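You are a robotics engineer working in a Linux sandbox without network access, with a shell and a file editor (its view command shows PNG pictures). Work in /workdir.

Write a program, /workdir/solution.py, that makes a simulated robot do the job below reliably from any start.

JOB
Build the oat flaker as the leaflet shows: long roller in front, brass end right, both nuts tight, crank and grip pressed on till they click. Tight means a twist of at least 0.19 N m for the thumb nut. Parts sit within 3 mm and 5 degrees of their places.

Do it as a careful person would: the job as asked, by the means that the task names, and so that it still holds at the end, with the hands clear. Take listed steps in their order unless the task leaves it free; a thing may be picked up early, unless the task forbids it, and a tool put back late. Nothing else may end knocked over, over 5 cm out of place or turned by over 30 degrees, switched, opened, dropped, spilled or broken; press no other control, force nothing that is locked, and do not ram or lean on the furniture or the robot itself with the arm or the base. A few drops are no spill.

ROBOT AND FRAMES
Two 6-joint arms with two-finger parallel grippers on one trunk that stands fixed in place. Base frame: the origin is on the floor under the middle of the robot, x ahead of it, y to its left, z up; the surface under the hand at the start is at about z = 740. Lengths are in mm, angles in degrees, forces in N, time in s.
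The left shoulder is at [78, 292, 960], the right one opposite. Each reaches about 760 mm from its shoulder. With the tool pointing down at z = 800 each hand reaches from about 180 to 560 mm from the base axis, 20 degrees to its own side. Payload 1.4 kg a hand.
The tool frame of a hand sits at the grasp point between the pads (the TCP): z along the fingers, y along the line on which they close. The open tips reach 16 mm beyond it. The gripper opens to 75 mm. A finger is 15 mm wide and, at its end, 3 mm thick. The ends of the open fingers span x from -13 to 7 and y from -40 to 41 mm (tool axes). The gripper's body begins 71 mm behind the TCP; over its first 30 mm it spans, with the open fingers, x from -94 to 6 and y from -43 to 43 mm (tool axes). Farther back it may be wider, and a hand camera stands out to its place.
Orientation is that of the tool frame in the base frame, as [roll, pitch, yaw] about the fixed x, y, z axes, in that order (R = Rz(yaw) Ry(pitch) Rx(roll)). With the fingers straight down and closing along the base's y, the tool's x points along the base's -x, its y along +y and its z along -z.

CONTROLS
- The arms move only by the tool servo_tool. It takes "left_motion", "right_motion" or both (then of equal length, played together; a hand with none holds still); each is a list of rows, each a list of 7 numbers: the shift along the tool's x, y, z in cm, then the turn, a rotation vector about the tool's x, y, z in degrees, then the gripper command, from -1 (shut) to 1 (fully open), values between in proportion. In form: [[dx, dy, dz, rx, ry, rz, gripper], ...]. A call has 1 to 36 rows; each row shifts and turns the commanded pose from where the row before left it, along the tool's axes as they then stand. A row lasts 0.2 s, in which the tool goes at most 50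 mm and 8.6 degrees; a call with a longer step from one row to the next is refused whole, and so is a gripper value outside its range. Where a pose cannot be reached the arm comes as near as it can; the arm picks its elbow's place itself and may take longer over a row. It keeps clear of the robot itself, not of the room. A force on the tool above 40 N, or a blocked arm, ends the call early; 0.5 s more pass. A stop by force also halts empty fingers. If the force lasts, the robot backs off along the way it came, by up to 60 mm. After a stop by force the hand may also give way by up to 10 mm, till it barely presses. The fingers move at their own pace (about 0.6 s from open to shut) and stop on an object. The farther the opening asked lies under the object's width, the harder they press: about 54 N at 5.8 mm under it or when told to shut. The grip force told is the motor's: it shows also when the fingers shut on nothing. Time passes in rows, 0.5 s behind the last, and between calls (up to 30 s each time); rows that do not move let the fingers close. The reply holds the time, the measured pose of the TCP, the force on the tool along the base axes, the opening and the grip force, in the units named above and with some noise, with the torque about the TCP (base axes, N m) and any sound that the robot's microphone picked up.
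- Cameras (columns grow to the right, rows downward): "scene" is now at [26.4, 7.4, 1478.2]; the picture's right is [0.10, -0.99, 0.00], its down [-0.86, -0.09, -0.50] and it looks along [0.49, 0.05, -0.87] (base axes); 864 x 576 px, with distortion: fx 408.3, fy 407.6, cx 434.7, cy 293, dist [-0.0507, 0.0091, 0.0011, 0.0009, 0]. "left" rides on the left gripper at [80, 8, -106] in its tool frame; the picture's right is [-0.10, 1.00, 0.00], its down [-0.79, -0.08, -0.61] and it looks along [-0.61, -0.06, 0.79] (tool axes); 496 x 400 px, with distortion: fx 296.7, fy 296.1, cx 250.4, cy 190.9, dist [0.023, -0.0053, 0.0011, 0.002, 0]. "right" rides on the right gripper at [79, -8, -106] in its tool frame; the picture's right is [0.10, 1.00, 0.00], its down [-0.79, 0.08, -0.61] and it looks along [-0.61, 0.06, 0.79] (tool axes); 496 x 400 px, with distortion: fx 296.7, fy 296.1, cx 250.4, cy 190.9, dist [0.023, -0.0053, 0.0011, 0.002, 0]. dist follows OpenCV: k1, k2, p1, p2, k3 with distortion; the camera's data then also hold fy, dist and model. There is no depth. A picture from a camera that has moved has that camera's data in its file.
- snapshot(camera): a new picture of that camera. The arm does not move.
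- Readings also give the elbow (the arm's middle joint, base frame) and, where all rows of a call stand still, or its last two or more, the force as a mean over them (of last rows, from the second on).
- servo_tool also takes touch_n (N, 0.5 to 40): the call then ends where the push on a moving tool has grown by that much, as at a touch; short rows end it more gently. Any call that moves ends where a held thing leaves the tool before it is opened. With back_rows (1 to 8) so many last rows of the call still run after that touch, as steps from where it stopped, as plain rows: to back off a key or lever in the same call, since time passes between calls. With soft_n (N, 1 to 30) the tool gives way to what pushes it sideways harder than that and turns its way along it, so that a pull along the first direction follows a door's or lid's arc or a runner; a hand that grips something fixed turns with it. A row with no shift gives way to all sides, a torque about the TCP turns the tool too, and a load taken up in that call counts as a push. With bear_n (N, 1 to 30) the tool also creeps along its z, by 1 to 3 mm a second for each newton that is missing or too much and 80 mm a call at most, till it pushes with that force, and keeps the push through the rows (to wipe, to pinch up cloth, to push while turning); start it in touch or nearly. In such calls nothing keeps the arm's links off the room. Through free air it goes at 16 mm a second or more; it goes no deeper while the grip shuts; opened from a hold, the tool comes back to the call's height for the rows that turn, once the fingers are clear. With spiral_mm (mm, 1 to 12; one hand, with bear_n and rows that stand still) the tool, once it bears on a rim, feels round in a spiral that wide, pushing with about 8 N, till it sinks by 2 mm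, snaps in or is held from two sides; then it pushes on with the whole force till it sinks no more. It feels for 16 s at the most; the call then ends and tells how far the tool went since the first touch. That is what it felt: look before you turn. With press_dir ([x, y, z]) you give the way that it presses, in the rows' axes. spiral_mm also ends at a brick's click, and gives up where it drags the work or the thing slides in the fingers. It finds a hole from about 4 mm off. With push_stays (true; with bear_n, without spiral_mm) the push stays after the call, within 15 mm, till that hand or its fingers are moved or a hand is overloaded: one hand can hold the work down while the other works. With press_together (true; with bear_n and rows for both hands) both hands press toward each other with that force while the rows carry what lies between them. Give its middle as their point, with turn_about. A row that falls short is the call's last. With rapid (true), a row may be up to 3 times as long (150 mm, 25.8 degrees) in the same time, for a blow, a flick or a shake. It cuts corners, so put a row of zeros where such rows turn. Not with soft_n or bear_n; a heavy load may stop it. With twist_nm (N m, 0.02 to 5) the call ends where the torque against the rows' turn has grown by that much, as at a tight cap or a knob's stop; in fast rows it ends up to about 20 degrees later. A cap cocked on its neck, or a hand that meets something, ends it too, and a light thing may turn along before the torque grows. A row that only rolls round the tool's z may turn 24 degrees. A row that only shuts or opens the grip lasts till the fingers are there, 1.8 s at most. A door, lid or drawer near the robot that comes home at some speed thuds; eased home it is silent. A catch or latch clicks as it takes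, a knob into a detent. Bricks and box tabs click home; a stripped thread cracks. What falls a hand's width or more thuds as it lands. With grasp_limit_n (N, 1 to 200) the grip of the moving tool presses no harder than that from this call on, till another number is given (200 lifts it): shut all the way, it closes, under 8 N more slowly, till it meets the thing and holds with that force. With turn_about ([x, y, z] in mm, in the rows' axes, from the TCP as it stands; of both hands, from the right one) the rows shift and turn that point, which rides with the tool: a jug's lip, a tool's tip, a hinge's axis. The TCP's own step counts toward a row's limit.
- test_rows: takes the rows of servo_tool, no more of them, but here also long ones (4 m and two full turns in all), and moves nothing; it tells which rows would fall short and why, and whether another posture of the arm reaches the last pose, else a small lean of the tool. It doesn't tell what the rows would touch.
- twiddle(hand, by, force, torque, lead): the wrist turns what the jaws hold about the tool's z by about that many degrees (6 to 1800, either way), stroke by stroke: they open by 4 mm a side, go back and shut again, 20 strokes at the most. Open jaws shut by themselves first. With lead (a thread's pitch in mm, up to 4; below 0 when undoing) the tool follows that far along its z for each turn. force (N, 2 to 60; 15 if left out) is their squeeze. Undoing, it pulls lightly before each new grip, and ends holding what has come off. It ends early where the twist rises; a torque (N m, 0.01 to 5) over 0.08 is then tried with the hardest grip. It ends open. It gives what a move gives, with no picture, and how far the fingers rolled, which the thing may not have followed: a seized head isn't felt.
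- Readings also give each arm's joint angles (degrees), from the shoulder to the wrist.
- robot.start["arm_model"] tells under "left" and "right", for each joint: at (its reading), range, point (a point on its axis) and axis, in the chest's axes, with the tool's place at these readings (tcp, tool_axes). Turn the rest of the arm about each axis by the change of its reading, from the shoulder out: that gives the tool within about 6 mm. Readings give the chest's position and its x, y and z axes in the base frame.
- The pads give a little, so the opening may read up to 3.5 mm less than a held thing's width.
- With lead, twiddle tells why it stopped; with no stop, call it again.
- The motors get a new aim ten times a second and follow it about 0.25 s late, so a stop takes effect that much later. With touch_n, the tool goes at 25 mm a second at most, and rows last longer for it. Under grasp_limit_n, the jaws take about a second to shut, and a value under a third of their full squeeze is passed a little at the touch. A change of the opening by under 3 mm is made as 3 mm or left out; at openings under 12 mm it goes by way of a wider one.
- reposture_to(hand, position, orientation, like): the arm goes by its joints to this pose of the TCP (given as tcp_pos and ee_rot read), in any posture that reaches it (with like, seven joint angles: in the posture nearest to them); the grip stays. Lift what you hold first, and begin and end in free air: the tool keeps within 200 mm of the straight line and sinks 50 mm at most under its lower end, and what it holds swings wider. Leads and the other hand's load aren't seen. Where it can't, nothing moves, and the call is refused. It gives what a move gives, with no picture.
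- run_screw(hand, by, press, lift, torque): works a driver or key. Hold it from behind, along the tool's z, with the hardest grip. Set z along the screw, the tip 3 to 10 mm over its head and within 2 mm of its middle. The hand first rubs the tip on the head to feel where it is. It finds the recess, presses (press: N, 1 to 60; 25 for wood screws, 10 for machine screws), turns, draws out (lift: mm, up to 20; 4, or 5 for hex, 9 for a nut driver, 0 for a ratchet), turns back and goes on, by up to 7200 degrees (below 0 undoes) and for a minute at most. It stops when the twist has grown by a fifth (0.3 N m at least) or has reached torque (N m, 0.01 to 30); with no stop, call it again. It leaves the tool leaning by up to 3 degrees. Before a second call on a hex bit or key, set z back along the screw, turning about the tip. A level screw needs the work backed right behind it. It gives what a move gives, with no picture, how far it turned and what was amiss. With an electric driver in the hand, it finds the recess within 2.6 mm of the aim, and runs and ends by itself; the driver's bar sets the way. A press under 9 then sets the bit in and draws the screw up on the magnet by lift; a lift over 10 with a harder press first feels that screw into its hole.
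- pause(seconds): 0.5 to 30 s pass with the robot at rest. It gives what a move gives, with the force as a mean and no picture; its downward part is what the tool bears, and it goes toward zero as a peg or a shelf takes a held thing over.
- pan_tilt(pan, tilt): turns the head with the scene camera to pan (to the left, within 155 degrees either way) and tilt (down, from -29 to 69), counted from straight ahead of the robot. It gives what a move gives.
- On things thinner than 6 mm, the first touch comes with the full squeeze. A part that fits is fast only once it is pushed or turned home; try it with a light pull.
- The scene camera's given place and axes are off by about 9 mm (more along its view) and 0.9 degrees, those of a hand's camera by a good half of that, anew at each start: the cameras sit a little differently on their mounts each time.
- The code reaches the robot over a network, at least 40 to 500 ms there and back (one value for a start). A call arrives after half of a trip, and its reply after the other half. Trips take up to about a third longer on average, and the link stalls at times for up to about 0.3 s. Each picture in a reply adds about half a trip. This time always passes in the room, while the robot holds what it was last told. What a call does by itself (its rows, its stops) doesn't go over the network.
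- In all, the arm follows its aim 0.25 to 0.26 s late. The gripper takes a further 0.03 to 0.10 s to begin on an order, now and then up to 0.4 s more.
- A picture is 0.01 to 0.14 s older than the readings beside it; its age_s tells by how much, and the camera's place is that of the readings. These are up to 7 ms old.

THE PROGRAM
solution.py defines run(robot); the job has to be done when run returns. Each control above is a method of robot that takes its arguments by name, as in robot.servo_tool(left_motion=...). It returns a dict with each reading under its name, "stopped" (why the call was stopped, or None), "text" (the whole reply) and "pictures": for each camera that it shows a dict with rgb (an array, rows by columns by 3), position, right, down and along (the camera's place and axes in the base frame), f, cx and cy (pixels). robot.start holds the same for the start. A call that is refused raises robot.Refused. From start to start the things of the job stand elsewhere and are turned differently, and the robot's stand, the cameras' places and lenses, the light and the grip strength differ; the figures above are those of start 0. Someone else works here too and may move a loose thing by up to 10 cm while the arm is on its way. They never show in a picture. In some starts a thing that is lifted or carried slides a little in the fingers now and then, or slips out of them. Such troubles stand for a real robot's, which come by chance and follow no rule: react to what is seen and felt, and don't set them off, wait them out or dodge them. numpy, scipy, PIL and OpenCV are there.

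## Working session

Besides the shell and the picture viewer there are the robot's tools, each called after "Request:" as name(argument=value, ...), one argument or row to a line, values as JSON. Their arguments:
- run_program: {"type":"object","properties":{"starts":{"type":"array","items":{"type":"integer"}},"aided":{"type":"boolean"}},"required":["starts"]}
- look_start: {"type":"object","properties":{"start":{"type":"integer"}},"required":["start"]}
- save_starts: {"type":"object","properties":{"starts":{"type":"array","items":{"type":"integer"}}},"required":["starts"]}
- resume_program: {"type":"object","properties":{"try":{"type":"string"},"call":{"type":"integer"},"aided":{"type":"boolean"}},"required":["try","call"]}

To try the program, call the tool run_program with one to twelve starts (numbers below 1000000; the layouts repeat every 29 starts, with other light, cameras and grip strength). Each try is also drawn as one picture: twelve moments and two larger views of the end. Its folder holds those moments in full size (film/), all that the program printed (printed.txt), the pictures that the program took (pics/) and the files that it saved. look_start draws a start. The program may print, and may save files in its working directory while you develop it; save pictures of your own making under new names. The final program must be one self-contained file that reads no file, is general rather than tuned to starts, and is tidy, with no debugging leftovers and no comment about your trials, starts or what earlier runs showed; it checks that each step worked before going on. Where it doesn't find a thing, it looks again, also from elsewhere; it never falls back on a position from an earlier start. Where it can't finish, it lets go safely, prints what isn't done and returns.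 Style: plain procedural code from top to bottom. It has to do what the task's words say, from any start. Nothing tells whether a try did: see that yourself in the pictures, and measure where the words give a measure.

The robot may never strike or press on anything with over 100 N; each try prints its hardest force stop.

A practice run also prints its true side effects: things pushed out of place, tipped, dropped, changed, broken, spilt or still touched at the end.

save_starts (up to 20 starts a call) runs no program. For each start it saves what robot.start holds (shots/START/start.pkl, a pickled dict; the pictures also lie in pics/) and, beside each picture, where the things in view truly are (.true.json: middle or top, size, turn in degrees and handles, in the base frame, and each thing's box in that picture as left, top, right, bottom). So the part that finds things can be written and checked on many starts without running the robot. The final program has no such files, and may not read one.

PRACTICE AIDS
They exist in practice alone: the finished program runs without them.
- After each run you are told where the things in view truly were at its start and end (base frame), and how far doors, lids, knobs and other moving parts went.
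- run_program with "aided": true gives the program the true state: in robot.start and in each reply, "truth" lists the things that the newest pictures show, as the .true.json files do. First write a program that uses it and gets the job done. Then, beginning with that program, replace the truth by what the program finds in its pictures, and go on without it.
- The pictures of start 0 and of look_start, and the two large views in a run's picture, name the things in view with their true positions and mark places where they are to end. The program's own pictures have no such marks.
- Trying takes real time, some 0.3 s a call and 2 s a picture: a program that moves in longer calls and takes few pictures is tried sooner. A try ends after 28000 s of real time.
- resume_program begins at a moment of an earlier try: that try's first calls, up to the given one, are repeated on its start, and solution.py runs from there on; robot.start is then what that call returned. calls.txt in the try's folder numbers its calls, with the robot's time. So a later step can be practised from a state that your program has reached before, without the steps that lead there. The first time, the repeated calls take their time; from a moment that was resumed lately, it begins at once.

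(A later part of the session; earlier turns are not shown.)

Request:
run_program(
  starts=[1,3,4,5,6,7,8,9,10,11,12,13],
)

```text
start 1: the program ran to its end; ended at 67 s after 18 calls; force stops 0; side effects: none; picture: runs/013_start1/film.png
truly, at the start (base frame, mm): flaker base middle [527.0, 81.0, 815.0], turned -92.0 degrees; flaker cheek middle [564.0, 213.0, 792.0], turned -88.0 degrees; bearing keeper middle [710.0, 431.0, 752.0], turned 138.0 degrees; bronze bearing middle [473.0, 227.0, 755.0], turned 40.0 degrees; bronze bearing middle [355.0, 204.0, 755.0], turned 157.0 degrees; flaker cheek middle [566.0, 291.0, 792.0], turned -63.0 degrees; bearing keeper middle [578.0, 463.0, 752.0], turned 42.0 degrees; bronze bearing middle [363.0, 63.0, 755.0], turned 137.0 degrees; bronze bearing middle [377.0, -42.0, 755.0], turned 4.0 degrees; long roller middle [353.0, 321.0, 768.0], turned -175.0 degrees; short roller middle [421.0, 340.0, 768.0], turned -175.0 degrees; flaker deck middle [584.0, -134.0, 744.0], turned -82.0 degrees; flaker hopper middle [563.0, -275.0, 784.0], turned -101.0 degrees; flaker hopper lid middle [428.0, -293.0, 757.0], turned -25.0 degrees; flake box middle [430.0, -161.0, 762.0], turned -92.0 degrees; thumb nut middle [370.0, -2.0, 748.0], turned -91.0 degrees
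truly, at the end (base frame, mm): flaker base middle [527.0, 81.0, 815.0], turned -92.0 degrees; flaker cheek middle [564.0, 213.0, 792.0], turned -88.0 degrees; bearing keeper middle [710.0, 431.0, 752.0], turned 138.0 degrees; bronze bearing middle [473.0, 227.0, 755.0], turned 40.0 degrees; bronze bearing middle [355.0, 204.0, 755.0], turned 157.0 degrees; flaker cheek middle [566.0, 291.0, 792.0], turned -63.0 degrees; bearing keeper middle [578.0, 463.0, 752.0], turned 42.0 degrees; bronze bearing middle [363.0, 63.0, 755.0], turned 137.0 degrees; bronze bearing middle [377.0, -42.0, 755.0], turned 4.0 degrees; long roller middle [353.0, 321.0, 768.0], turned -175.0 degrees; short roller middle [421.0, 340.0, 768.0], turned -175.0 degrees; flaker deck middle [584.0, -134.0, 744.0], turned -82.0 degrees; flake box middle [430.0, -161.0, 762.0], turned -92.0 degrees; thumb nut middle [370.0, -2.0, 748.0], turned -91.0 degrees; thumb nut middle [382.0, -86.0, 748.0], turned -111.0 degrees; crank grip middle [410.0, -2.0, 764.0], turned -87.0 degrees
missing []
last step done None calls 18 real 153 cpu 26 sim 66

start 3: the program ran to its end; ended at 67 s after 18 calls; force stops 0; side effects: none; picture: runs/013_start3/film.png
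truly, at the start (base frame, mm): flaker base middle [568.0, 21.0, 815.0], turned 1.0 degrees; flaker cheek middle [617.0, 168.0, 792.0], turned -81.0 degrees; bearing keeper middle [485.0, 420.0, 752.0], turned -151.0 degrees; bronze bearing middle [395.0, 99.0, 755.0], turned -18.0 degrees; bronze bearing middle [328.0, 156.0, 755.0], turned 166.0 degrees; flaker cheek middle [627.0, 251.0, 792.0], turned -82.0 degrees; bearing keeper middle [598.0, 456.0, 752.0], turned -58.0 degrees; bronze bearing middle [430.0, -63.0, 755.0], turned -143.0 degrees; bronze bearing middle [528.0, 153.0, 755.0], turned 108.0 degrees; long roller middle [400.0, 260.0, 768.0], turned 168.0 degrees; short roller middle [471.0, 258.0, 768.0], turned 168.0 degrees; flaker deck middle [558.0, -187.0, 744.0], turned 68.0 degrees; flaker hopper middle [639.0, -352.0, 784.0], turned -129.0 degrees; flaker hopper lid middle [446.0, -408.0, 757.0], turned -151.0 degrees; flake box middle [382.0, -265.0, 762.0], turned -3.0 degrees; thumb nut middle [379.0, 18.0, 748.0], turned -107.0 degrees
truly, at the end (base frame, mm): flaker base middle [568.0, 21.0, 815.0], turned 1.0 degrees; flaker cheek middle [617.0, 168.0, 792.0], turned -81.0 degrees; bronze bearing middle [395.0, 99.0, 755.0], turned -18.0 degrees; flaker cheek middle [627.0, 251.0, 792.0], turned -82.0 degrees; bronze bearing middle [430.0, -63.0, 755.0], turned -143.0 degrees; bronze bearing middle [528.0, 153.0, 755.0], turned 108.0 degrees; short roller middle [471.0, 258.0, 768.0], turned 168.0 degrees; flaker deck middle [558.0, -187.0, 744.0], turned 68.0 degrees; flaker hopper middle [639.0, -352.0, 784.0], turned -129.0 degrees; thumb nut middle [379.0, 18.0, 748.0], turned -107.0 degrees; thumb nut middle [382.0, -55.0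, 748.0], turned -94.0 degrees
missing []
last step done None calls 18 real 152 cpu 28 sim 67

start 4: the program ran to its end; ended at 62 s after 18 calls; force stops 0; side effects: none; picture: runs/013_start4/film.png
truly, at the start (base frame, mm): flaker base middle [525.0, 0.0, 815.0], turned -90.0 degrees; flaker cheek middle [576.0, 165.0, 792.0], turned -99.0 degrees; bearing keeper middle [678.0, 357.0, 752.0], turned -137.0 degrees; bronze bearing middle [648.0, -84.0, 755.0], turned 21.0 degrees; bronze bearing middle [562.0, 327.0, 755.0], turned -63.0 degrees; flaker cheek middle [563.0, 254.0, 792.0], turned -67.0 degrees; bearing keeper middle [641.0, 54.0, 752.0], turned 14.0 degrees; bronze bearing middle [400.0, 160.0, 755.0], turned 36.0 degrees; bronze bearing middle [461.0, 139.0, 755.0], turned -144.0 degrees; long roller middle [394.0, 291.0, 768.0], turned -179.0 degrees; short roller middle [463.0, 305.0, 768.0], turned -179.0 degrees; flaker deck middle [601.0, -223.0, 744.0], turned -97.0 degrees; flaker hopper middle [639.0, -417.0, 784.0], turned 76.0 degrees; flaker hopper lid middle [449.0, -379.0, 757.0], turned -77.0 degrees; flake box middle [432.0, -173.0, 762.0], turned 83.0 degrees; thumb nut middle [402.0, 98.0, 748.0], turned 166.0 degrees
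truly, at the end (base frame, mm): flaker base middle [525.0, 0.0, 815.0], turned -90.0 degrees; flaker cheek middle [576.0, 165.0, 792.0], turned -99.0 degrees; bearing keeper middle [678.0, 357.0, 752.0], turned -137.0 degrees; bronze bearing middle [648.0, -84.0, 755.0], turned 21.0 degrees; flaker cheek middle [563.0, 254.0, 792.0], turned -67.0 degrees; bearing keeper middle [641.0, 54.0, 752.0], turned 14.0 degrees; bronze bearing middle [400.0, 160.0, 755.0], turned 36.0 degrees; bronze bearing middle [461.0, 139.0, 755.0], turned -144.0 degrees; flaker deck middle [601.0, -223.0, 744.0], turned -97.0 degrees; flaker hopper middle [639.0, -417.0, 784.0], turned 76.0 degrees; flake box middle [432.0, -173.0, 762.0], turned 83.0 degrees; thumb nut middle [402.0, 98.0, 748.0], turned 166.0 degrees; thumb nut middle [336.0, -88.0, 748.0], turned -77.0 degrees; crank grip middle [393.0, -67.0, 751.0], turned -166.0 degrees
missing []
last step done None calls 18 real 152 cpu 26 sim 62

start 5: the program ran to its end; ended at 63 s after 18 calls; force stops 0; side effects: none; picture: runs/013_start5/film.png
truly, at the start (base frame, mm): flaker base middle [445.0, 99.0, 815.0], turned 102.0 degrees; flaker cheek middle [567.0, 275.0, 792.0], turned -81.0 degrees; bearing keeper middle [526.0, 411.0, 752.0], turned -89.0 degrees; bronze bearing middle [299.0, -43.0, 755.0], turned 22.0 degrees; bronze bearing middle [269.0, 67.0, 755.0], turned 178.0 degrees; flaker cheek middle [498.0, 348.0, 792.0], turned -89.0 degrees; bearing keeper middle [641.0, 503.0, 752.0], turned 39.0 degrees; bronze bearing middle [460.0, 267.0, 755.0], turned -2.0 degrees; bronze bearing middle [262.0, 112.0, 755.0], turned 4.0 degrees; long roller middle [324.0, 334.0,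 768.0], turned -172.0 degrees; short roller middle [392.0, 356.0, 768.0], turned -172.0 degrees; flaker deck middle [566.0, -91.0, 744.0], turned -97.0 degrees; flaker hopper middle [574.0, -331.0, 784.0], turned 49.0 degrees; flaker hopper lid middle [410.0, -361.0, 757.0], turned -109.0 degrees; flake box middle [385.0, -151.0, 762.0], turned -105.0 degrees; thumb nut middle [313.0, 125.0, 748.0], turned -65.0 degrees
truly, at the end (base frame, mm): flaker base middle [445.0, 99.0, 815.0], turned 102.0 degrees; flaker cheek middle [567.0, 275.0, 792.0], turned -81.0 degrees; bronze bearing middle [299.0, -43.0, 755.0], turned 22.0 degrees; bronze bearing middle [269.0, 67.0, 755.0], turned 178.0 degrees; flaker cheek middle [498.0, 348.0, 792.0], turned -89.0 degrees; bearing keeper middle [641.0, 503.0, 752.0], turned 39.0 degrees; bronze bearing middle [460.0, 267.0, 755.0], turned -2.0 degrees; bronze bearing middle [262.0, 112.0, 755.0], turned 4.0 degrees; long roller middle [324.0, 334.0, 768.0], turned -172.0 degrees; short roller middle [392.0, 356.0, 768.0], turned -172.0 degrees; flaker deck middle [566.0, -91.0, 744.0], turned -97.0 degrees; flake box middle [385.0, -151.0, 762.0], turned -105.0 degrees; thumb nut middle [313.0, 125.0, 748.0], turned -65.0 degrees; thumb nut middle [319.0, 36.0, 748.0], turned 108.0 degrees; crank grip middle [358.0, -38.0, 751.0], turned 179.0 degrees
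missing []
last step done None calls 18 real 144 cpu 25 sim 63

start 6: the program ran to its end; ended at 70 s after 18 calls; force stops 0; side effects: none; picture: runs/013_start6/film.png
truly, at the start (base frame, mm): flaker base middle [527.0, 138.0, 815.0], turned -89.0 degrees; flaker cheek middle [618.0, 265.0, 792.0], turned -96.0 degrees; bearing keeper middle [565.0, 326.0, 752.0], turned 76.0 degrees; bronze bearing middle [412.0, 165.0, 755.0], turned 130.0 degrees; bronze bearing middle [642.0, 73.0, 755.0], turned -120.0 degrees; flaker cheek middle [591.0, 410.0, 792.0], turned -74.0 degrees; bearing keeper middle [387.0, 497.0, 752.0], turned 48.0 degrees; bronze bearing middle [351.0, -5.0, 755.0], turned -178.0 degrees; bronze bearing middle [323.0, 242.0, 755.0], turned 49.0 degrees; long roller middle [401.0, 329.0, 768.0], turned -180.0 degrees; short roller middle [471.0, 343.0, 768.0], turned -180.0 degrees; flaker deck middle [631.0, -43.0, 744.0], turned -93.0 degrees; flaker hopper middle [701.0, -201.0, 784.0], turned -49.0 degrees; flaker hopper lid middle [501.0, -246.0, 757.0], turned -79.0 degrees; flake box middle [456.0, -127.0, 762.0], turned -95.0 degrees; thumb nut middle [378.0, 107.0, 748.0], turned 39.0 degrees
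truly, at the end (base frame, mm): flaker base middle [527.0, 138.0, 815.0], turned -89.0 degrees; flaker cheek middle [618.0, 265.0, 792.0], turned -96.0 degrees; bearing keeper middle [565.0, 326.0, 752.0], turned 76.0 degrees; bronze bearing middle [412.0, 165.0, 755.0], turned 130.0 degrees; bronze bearing middle [642.0, 73.0, 755.0], turned -120.0 degrees; flaker cheek middle [591.0, 410.0, 792.0], turned -74.0 degrees; bronze bearing middle [351.0, -5.0, 755.0], turned -178.0 degrees; bronze bearing middle [323.0, 242.0, 755.0], turned 49.0 degrees; long roller middle [401.0, 329.0, 768.0], turned -180.0 degrees; short roller middle [471.0, 343.0, 768.0], turned -180.0 degrees; flaker deck middle [631.0, -43.0, 744.0], turned -93.0 degrees; flaker hopper middle [701.0, -201.0, 784.0], turned -49.0 degrees; flake box middle [456.0, -127.0, 762.0], turned -95.0 degrees; thumb nut middle [378.0, 107.0, 748.0], turned 39.0 degrees; thumb nut middle [482.0, -48.0, 748.0], turned -121.0 degrees; crank grip middle [434.0, 1.0, 764.0], turned -108.0 degrees
missing []
last step done None calls 18 real 149 cpu 28 sim 70

start 7: the program ran to its end; ended at 70 s after 18 calls; force stops 0; side effects: none; picture: runs/013_start7/film.png
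truly, at the start (base frame, mm): flaker base middle [545.0, 57.0, 815.0], turned 119.0 degrees; flaker cheek middle [588.0, 216.0, 792.0], turned -88.0 degrees; bearing keeper middle [654.0, 329.0, 752.0], turned -178.0 degrees; bronze bearing middle [500.0, 209.0, 755.0], turned -135.0 degrees; bronze bearing middle [396.0, 5.0, 755.0], turned 6.0 degrees; flaker cheek middle [567.0, 299.0, 792.0], turned -68.0 degrees; bearing keeper middle [598.0, 494.0, 752.0], turned 171.0 degrees; bronze bearing middle [354.0, 151.0, 755.0], turned 37.0 degrees; bronze bearing middle [567.0, 394.0, 755.0], turned -72.0 degrees; long roller middle [340.0, 327.0, 768.0], turned -175.0 degrees; short roller middle [409.0, 346.0, 768.0], turned -175.0 degrees; flaker deck middle [597.0, -146.0, 744.0], turned -77.0 degrees; flaker hopper middle [790.0, -289.0, 784.0], turned -137.0 degrees; flaker hopper lid middle [497.0, -341.0, 757.0], turned 4.0 degrees; flake box middle [399.0, -186.0, 762.0], turned -175.0 degrees; thumb nut middle [400.0, 94.0, 748.0], turned 72.0 degrees
truly, at the end (base frame, mm): flaker base middle [545.0, 57.0, 815.0], turned 119.0 degrees; flaker cheek middle [588.0, 216.0, 792.0], turned -88.0 degrees; bearing keeper middle [654.0, 329.0, 752.0], turned -178.0 degrees; bronze bearing middle [500.0, 209.0, 755.0], turned -135.0 degrees; bronze bearing middle [396.0, 5.0, 755.0], turned 6.0 degrees; flaker cheek middle [567.0, 299.0, 792.0], turned -68.0 degrees; bronze bearing middle [354.0, 151.0, 755.0], turned 37.0 degrees; flaker deck middle [597.0, -146.0, 744.0], turned -77.0 degrees; flaker hopper middle [790.0, -289.0, 784.0], turned -137.0 degrees; flake box middle [399.0, -186.0, 762.0], turned -175.0 degrees; thumb nut middle [400.0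, 94.0, 748.0], turned 72.0 degrees; thumb nut middle [476.0, -149.0, 748.0], turned -74.0 degrees; crank grip middle [397.0, -52.0, 764.0], turned -111.0 degrees
missing []
last step done None calls 18 real 148 cpu 26 sim 70

start 8: the program ran to its end; ended at 64 s after 18 calls; force stops 0; side effects: none; picture: runs/013_start8/film.png
truly, at the start (base frame, mm): flaker base middle [542.0, 84.0, 815.0], turned 94.0 degrees; flaker cheek middle [566.0, 262.0, 792.0], turned -96.0 degrees; bearing keeper middle [404.0, 490.0, 752.0], turned -104.0 degrees; bronze bearing middle [416.0, 209.0, 755.0], turned 51.0 degrees; bronze bearing middle [272.0, 293.0, 755.0], turned -147.0 degrees; flaker cheek middle [572.0, 359.0, 792.0], turned -74.0 degrees; bearing keeper middle [658.0, 463.0, 752.0], turned 3.0 degrees; bronze bearing middle [288.0, 342.0, 755.0], turned -11.0 degrees; bronze bearing middle [374.0, 110.0, 755.0], turned -113.0 degrees; long roller middle [351.0, 335.0, 768.0], turned -171.0 degrees; short roller middle [418.0, 359.0, 768.0], turned -171.0 degrees; flaker deck middle [555.0, -106.0, 744.0], turned -82.0 degrees; flaker hopper middle [602.0, -294.0, 784.0], turned 166.0 degrees; flaker hopper lid middle [445.0, -267.0, 757.0], turned -153.0 degrees; flake box middle [296.0, -220.0, 762.0], turned 176.0 degrees; thumb nut middle [309.0, 113.0, 748.0], turned -79.0 degrees
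truly, at the end (base frame, mm): flaker base middle [542.0, 84.0, 815.0], turned 94.0 degrees; flaker cheek middle [566.0, 262.0, 792.0], turned -96.0 degrees; bronze bearing middle [416.0, 209.0, 755.0], turned 51.0 degrees; flaker cheek middle [572.0, 359.0, 792.0], turned -74.0 degrees; bronze bearing middle [374.0, 110.0, 755.0], turned -113.0 degrees; short roller middle [418.0, 359.0, 768.0], turned -171.0 degrees; flaker deck middle [555.0, -106.0, 744.0], turned -82.0 degrees; thumb nut middle [450.0, -68.0, 748.0], turned -119.0 degrees
missing []
last step done None calls 18 real 146 cpu 26 sim 64

start 9: the program ran to its end; ended at 66 s after 18 calls; force stops 0; side effects: none; picture: runs/013_start9/film.png
truly, at the start (base frame, mm): flaker base middle [525.0, 50.0, 815.0], turned -90.0 degrees; flaker cheek middle [536.0, 194.0, 792.0], turned -78.0 degrees; bearing keeper middle [731.0, 307.0, 752.0], turned 60.0 degrees; bronze bearing middle [473.0, -80.0, 755.0], turned -154.0 degrees; bronze bearing middle [390.0, 159.0, 755.0], turned -37.0 degrees; flaker cheek middle [564.0, 266.0, 792.0], turned -88.0 degrees; bearing keeper middle [623.0, 450.0, 752.0], turned 3.0 degrees; bronze bearing middle [338.0, 172.0, 755.0], turned -46.0 degrees; bronze bearing middle [630.0, 99.0, 755.0], turned -120.0 degrees; long roller middle [381.0, 307.0, 768.0], turned 180.0 degrees; short roller middle [451.0, 320.0, 768.0], turned 180.0 degrees; flaker deck middle [594.0, -122.0, 744.0], turned -95.0 degrees; flaker hopper middle [681.0, -314.0, 784.0], turned -21.0 degrees; flaker hopper lid middle [512.0, -339.0, 757.0], turned -78.0 degrees; flake box middle [437.0, -191.0, 762.0], turned 105.0 degrees; thumb nut middle [374.0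, 71.0, 748.0], turned -117.0 degrees
truly, at the end (base frame, mm): flaker base middle [525.0, 50.0, 815.0], turned -90.0 degrees; flaker cheek middle [536.0, 194.0, 792.0], turned -78.0 degrees; bronze bearing middle [473.0, -80.0, 755.0], turned -154.0 degrees; bronze bearing middle [390.0, 159.0, 755.0], turned -37.0 degrees; flaker cheek middle [564.0, 266.0, 792.0], turned -88.0 degrees; bearing keeper middle [623.0, 450.0, 752.0], turned 3.0 degrees; bronze bearing middle [338.0, 172.0, 755.0], turned -46.0 degrees; bronze bearing middle [630.0, 99.0, 755.0], turned -120.0 degrees; long roller middle [381.0, 307.0, 768.0], turned 180.0 degrees; short roller middle [451.0, 320.0, 768.0], turned 180.0 degrees; flaker deck middle [594.0, -122.0, 744.0], turned -95.0 degrees; flaker hopper middle [681.0, -314.0, 784.0], turned -21.0 degrees; flake box middle [437.0, -191.0, 762.0], turned 105.0 degrees; thumb nut middle [374.0, 71.0, 748.0], turned -117.0 degrees; thumb nut middle [405.0, -8.0, 748.0], turned -166.0 degrees; crank grip middle [340.0, -21.0, 764.0], turned -82.0 degrees
missing []
last step done None calls 18 real 157 cpu 29 sim 66

start 10: the program ran to its end; ended at 59 s after 17 calls; force stops 0; side effects: none; picture: runs/013_start10/film.png
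truly, at the start (base frame, mm): flaker base middle [525.0, 200.0, 815.0], turned -90.0 degrees; flaker cheek middle [556.0, 358.0, 792.0], turned -86.0 degrees; bearing keeper middle [615.0, 588.0, 752.0], turned 173.0 degrees; bronze bearing middle [460.0, 396.0, 755.0], turned 119.0 degrees; bronze bearing middle [627.0, 261.0, 755.0], turned -142.0 degrees; flaker cheek middle [582.0, 422.0, 792.0], turned -94.0 degrees; bearing keeper middle [772.0, 472.0, 752.0], turned -3.0 degrees; bronze bearing middle [344.0, 308.0, 755.0], turned -13.0 degrees; bronze bearing middle [344.0, 64.0, 755.0], turned -5.0 degrees; long roller middle [414.0, 518.0, 768.0], turned 174.0 degrees; short roller middle [485.0, 523.0, 768.0], turned 174.0 degrees; flaker deck middle [594.0, -12.0, 744.0], turned -90.0 degrees; flaker hopper middle [628.0, -242.0, 784.0], turned -2.0 degrees; flaker hopper lid middle [425.0, -129.0, 757.0], turned -90.0 degrees; flake box middle [404.0, -20.0, 762.0], turned -82.0 degrees; thumb nut middle [397.0, 257.0, 748.0], turned -112.0 degrees
truly, at the end (base frame, mm): flaker base middle [525.0, 200.0, 815.0], turned -90.0 degrees; flaker cheek middle [556.0, 358.0, 792.0], turned -86.0 degrees; bearing keeper middle [615.0, 588.0, 752.0], turned 173.0 degrees; bronze bearing middle [460.0, 396.0, 755.0], turned 119.0 degrees; bronze bearing middle [627.0, 261.0, 755.0], turned -142.0 degrees; flaker cheek middle [582.0, 422.0, 792.0], turned -94.0 degrees; bearing keeper middle [772.0, 472.0, 752.0], turned -3.0 degrees; bronze bearing middle [344.0, 308.0, 755.0], turned -13.0 degrees; short roller middle [485.0, 523.0, 768.0], turned 174.0 degrees; flaker deck middle [594.0, -12.0, 744.0], turned -90.0 degrees; flake box middle [404.0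, -20.0, 762.0], turned -82.0 degrees; thumb nut middle [397.0, 257.0, 748.0], turned -112.0 degrees; thumb nut middle [335.0, 180.0, 748.0], turned -122.0 degrees; crank grip middle [394.0, 182.0, 751.0], turned 103.0 degrees
missing []
last step done None calls 17 real 134 cpu 26 sim 59

start 11: the program ran to its end; ended at 62 s after 18 calls; force stops 0; side effects: none; picture: runs/013_start11/film.png
truly, at the start (base frame, mm): flaker base middle [465.0, 74.0, 815.0], turned -101.0 degrees; flaker cheek middle [520.0, 224.0, 792.0], turned -91.0 degrees; bearing keeper middle [597.0, 442.0, 752.0], turned 157.0 degrees; bronze bearing middle [270.0, -63.0, 755.0], turned 176.0 degrees; bronze bearing middle [444.0, 371.0, 755.0], turned 103.0 degrees; flaker cheek middle [590.0, 269.0, 792.0], turned -86.0 degrees; bearing keeper middle [290.0, 154.0, 752.0], turned 21.0 degrees; bronze bearing middle [581.0, 156.0, 755.0], turned 105.0 degrees; bronze bearing middle [431.0, 239.0, 755.0], turned -75.0 degrees; long roller middle [301.0, 318.0, 768.0], turned -172.0 degrees; short roller middle [369.0, 341.0, 768.0], turned -172.0 degrees; flaker deck middle [509.0, -122.0, 744.0], turned -64.0 degrees; flaker hopper middle [617.0, -276.0, 784.0], turned -89.0 degrees; flaker hopper lid middle [385.0, -352.0, 757.0], turned 90.0 degrees; flake box middle [329.0, -213.0, 762.0], turned 95.0 degrees; thumb nut middle [306.0, 55.0, 748.0], turned 28.0 degrees
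truly, at the end (base frame, mm): flaker base middle [465.0, 74.0, 815.0], turned -101.0 degrees; flaker cheek middle [520.0, 224.0, 792.0], turned -91.0 degrees; bearing keeper middle [597.0, 442.0, 752.0], turned 157.0 degrees; bronze bearing middle [270.0, -63.0, 755.0], turned 176.0 degrees; bronze bearing middle [444.0, 371.0, 755.0], turned 103.0 degrees; bearing keeper middle [290.0, 154.0, 752.0], turned 21.0 degrees; bronze bearing middle [581.0, 156.0, 755.0], turned 105.0 degrees; bronze bearing middle [431.0, 239.0, 755.0], turned -75.0 degrees; long roller middle [301.0, 318.0, 768.0], turned -172.0 degrees; short roller middle [369.0, 341.0, 768.0], turned -172.0 degrees; flaker deck middle [509.0, -122.0, 744.0], turned -64.0 degrees; flaker hopper middle [617.0, -276.0, 784.0], turned -89.0 degrees; flake box middle [329.0, -213.0, 762.0], turned 95.0 degrees; thumb nut middle [306.0, 55.0, 748.0], turned 28.0 degrees; thumb nut middle [396.0, -138.0, 748.0], turned -104.0 degrees; crank grip middle [294.0, -1.0, 751.0], turned -21.0 degrees
missing []
last step done None calls 18 real 148 cpu 24 sim 62

start 12: the program ran to its end; ended at 69 s after 18 calls; force stops 0; side effects: none; picture: runs/013_start12/film.png
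truly, at the start (base frame, mm): flaker base middle [539.0, 134.0, 815.0], turned -85.0 degrees; flaker cheek middle [609.0, 273.0, 792.0], turned -90.0 degrees; bearing keeper middle [568.0, 427.0, 752.0], turned -117.0 degrees; bronze bearing middle [320.0, -109.0, 755.0], turned -108.0 degrees; bronze bearing middle [411.0, 203.0, 755.0], turned -59.0 degrees; flaker cheek middle [607.0, 308.0, 792.0], turned -92.0 degrees; bearing keeper middle [671.0, 491.0, 752.0], turned 16.0 degrees; bronze bearing middle [423.0, 148.0, 755.0], turned -75.0 degrees; bronze bearing middle [410.0, 37.0, 755.0], turned -176.0 degrees; long roller middle [381.0, 357.0, 768.0], turned 180.0 degrees; short roller middle [451.0, 370.0, 768.0], turned 180.0 degrees; flaker deck middle [570.0, -75.0, 744.0], turned -87.0 degrees; flaker hopper lid middle [507.0, -309.0, 757.0], turned -109.0 degrees; flake box middle [429.0, -124.0, 762.0], turned -86.0 degrees; thumb nut middle [338.0, 97.0, 748.0], turned -179.0 degrees; thumb nut middle [332.0, 7.0, 748.0], turned 92.0 degrees
truly, at the end (base frame, mm): flaker base middle [539.0, 134.0, 815.0], turned -85.0 degrees; flaker cheek middle [609.0, 273.0, 792.0], turned -90.0 degrees; bearing keeper middle [568.0, 427.0, 752.0], turned -117.0 degrees; bronze bearing middle [411.0, 203.0, 755.0], turned -59.0 degrees; flaker cheek middle [607.0, 308.0, 792.0], turned -92.0 degrees; bearing keeper middle [671.0, 491.0, 752.0], turned 16.0 degrees; bronze bearing middle [423.0, 148.0, 755.0], turned -75.0 degrees; bronze bearing middle [410.0, 37.0, 755.0], turned -176.0 degrees; long roller middle [381.0, 357.0, 768.0], turned 180.0 degrees; short roller middle [451.0, 370.0, 768.0], turned 180.0 degrees; flaker deck middle [570.0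, -75.0, 744.0], turned -87.0 degrees; flaker hopper middle [784.0, -189.0, 784.0], turned 151.0 degrees; flake box middle [429.0, -124.0, 762.0], turned -86.0 degrees; thumb nut middle [338.0, 97.0, 748.0], turned -179.0 degrees; crank grip middle [420.0, -19.0, 764.0], turned -125.0 degrees
missing []
last step done None calls 18 real 153 cpu 28 sim 69

start 13: the program ran to its end; ended at 64 s after 18 calls; force stops 0; side effects: none; picture: runs/013_start13/film.png
truly, at the start (base frame, mm): flaker base middle [563.0, -9.0, 815.0], turned -80.0 degrees; flaker cheek middle [611.0, 167.0, 792.0], turned -102.0 degrees; bearing keeper middle [581.0, 295.0, 752.0], turned -78.0 degrees; bronze bearing middle [373.0, -102.0, 755.0], turned -73.0 degrees; bronze bearing middle [431.0, 9.0, 755.0], turned -107.0 degrees; flaker cheek middle [663.0, 224.0, 792.0], turned -77.0 degrees; bearing keeper middle [766.0, 393.0, 752.0], turned -74.0 degrees; bronze bearing middle [477.0, 143.0, 755.0], turned 94.0 degrees; bronze bearing middle [512.0, 391.0, 755.0], turned 12.0 degrees; long roller middle [412.0, 269.0, 768.0], turned 175.0 degrees; short roller middle [483.0, 276.0, 768.0], turned 175.0 degrees; flaker deck middle [638.0, -215.0, 744.0], turned 12.0 degrees; flaker hopper middle [687.0, -418.0, 784.0], turned 26.0 degrees; flaker hopper lid middle [513.0, -364.0, 757.0], turned 138.0 degrees; flake box middle [480.0, -239.0, 762.0], turned -93.0 degrees; thumb nut middle [386.0, -2.0, 748.0], turned -83.0 degrees
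truly, at the end (base frame, mm): flaker base middle [563.0, -9.0, 815.0], turned -80.0 degrees; flaker cheek middle [611.0, 167.0, 792.0], turned -102.0 degrees; bearing keeper middle [581.0, 295.0, 752.0], turned -78.0 degrees; bronze bearing middle [373.0, -102.0, 755.0], turned -73.0 degrees; bronze bearing middle [431.0, 9.0, 755.0], turned -107.0 degrees; flaker cheek middle [663.0, 224.0, 792.0], turned -77.0 degrees; bearing keeper middle [766.0, 393.0, 752.0], turned -74.0 degrees; bronze bearing middle [477.0, 143.0, 755.0], turned 94.0 degrees; short roller middle [483.0, 276.0, 768.0], turned 175.0 degrees; flaker deck middle [638.0, -215.0, 744.0], turned 12.0 degrees; flaker hopper middle [687.0, -418.0, 784.0], turned 26.0 degrees; flake box middle [480.0, -239.0, 762.0], turned -93.0 degrees; thumb nut middle [386.0, -2.0, 748.0], turned -83.0 degrees; thumb nut middle [518.0, -150.0, 748.0], turned -81.0 degrees; crank grip middle [414.0, -160.0, 751.0], turned -92.0 degrees
missing []
last step done None calls 18 real 144 cpu 27 sim 64
```

```bash
cd /workdir; wc -l src/*.py dev/*.py; ls runs
```

```text
   164 src/a_geom.py
    49 src/b_model.py
    73 src/c_arm.py
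   104 src/c_parts.py
   157 src/d_belief.py
   220 src/e_vision.py
   251 src/f_find.py
   199 src/g_move.py
   190 src/h_plan.py
   133 src/i_look.py
   259 src/j_handle.py
   121 src/k_base.py
    57 src/l_job.py
     7 dev/a5.py
     4 dev/after_survey.py
    11 dev/base.py
    18 dev/basefit.py
    11 dev/basefit2.py
    12 dev/build.py
     7 dev/cl.py
    12 dev/crop.py
    51 dev/dims.py
    64 dev/ds.py
    55 dev/e1.py
    43 dev/e2.py
    47 dev/e3.py
    85 dev/e4.py
    38 dev/e5.py
    23 dev/ehead.py
    67 dev/fake.py
    22 dev/fing.py
    63 dev/fing2.py
   185 dev/geo.py
    28 dev/kin.py
    22 dev/kin2.py
    16 dev/lay.py
    16 dev/lens.py
    67 dev/lib0.py
     8 dev/models.py
    12 dev/mont.py
    87 dev/off.py
    27 dev/ov.py
    10 dev/pm.py
    59 dev/pm2.py
    15 dev/t.py
    13 dev/t1.py
    41 dev/t2.py
    25 dev/t3.py
   107 dev/wrap.py
  3355 total
003_start18
004_start10
005_start10
006_start1
006_start11
006_start24
007_start18
008_start0
008_start2
008_start9
009_start0
009_start24
010_start0
011_start0
011_start2
012_start0
013_start1
013_start10
013_start11
013_start12
013_start13
013_start3
013_start4
013_start5
013_start6
013_start7
013_start8
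013_start9
```

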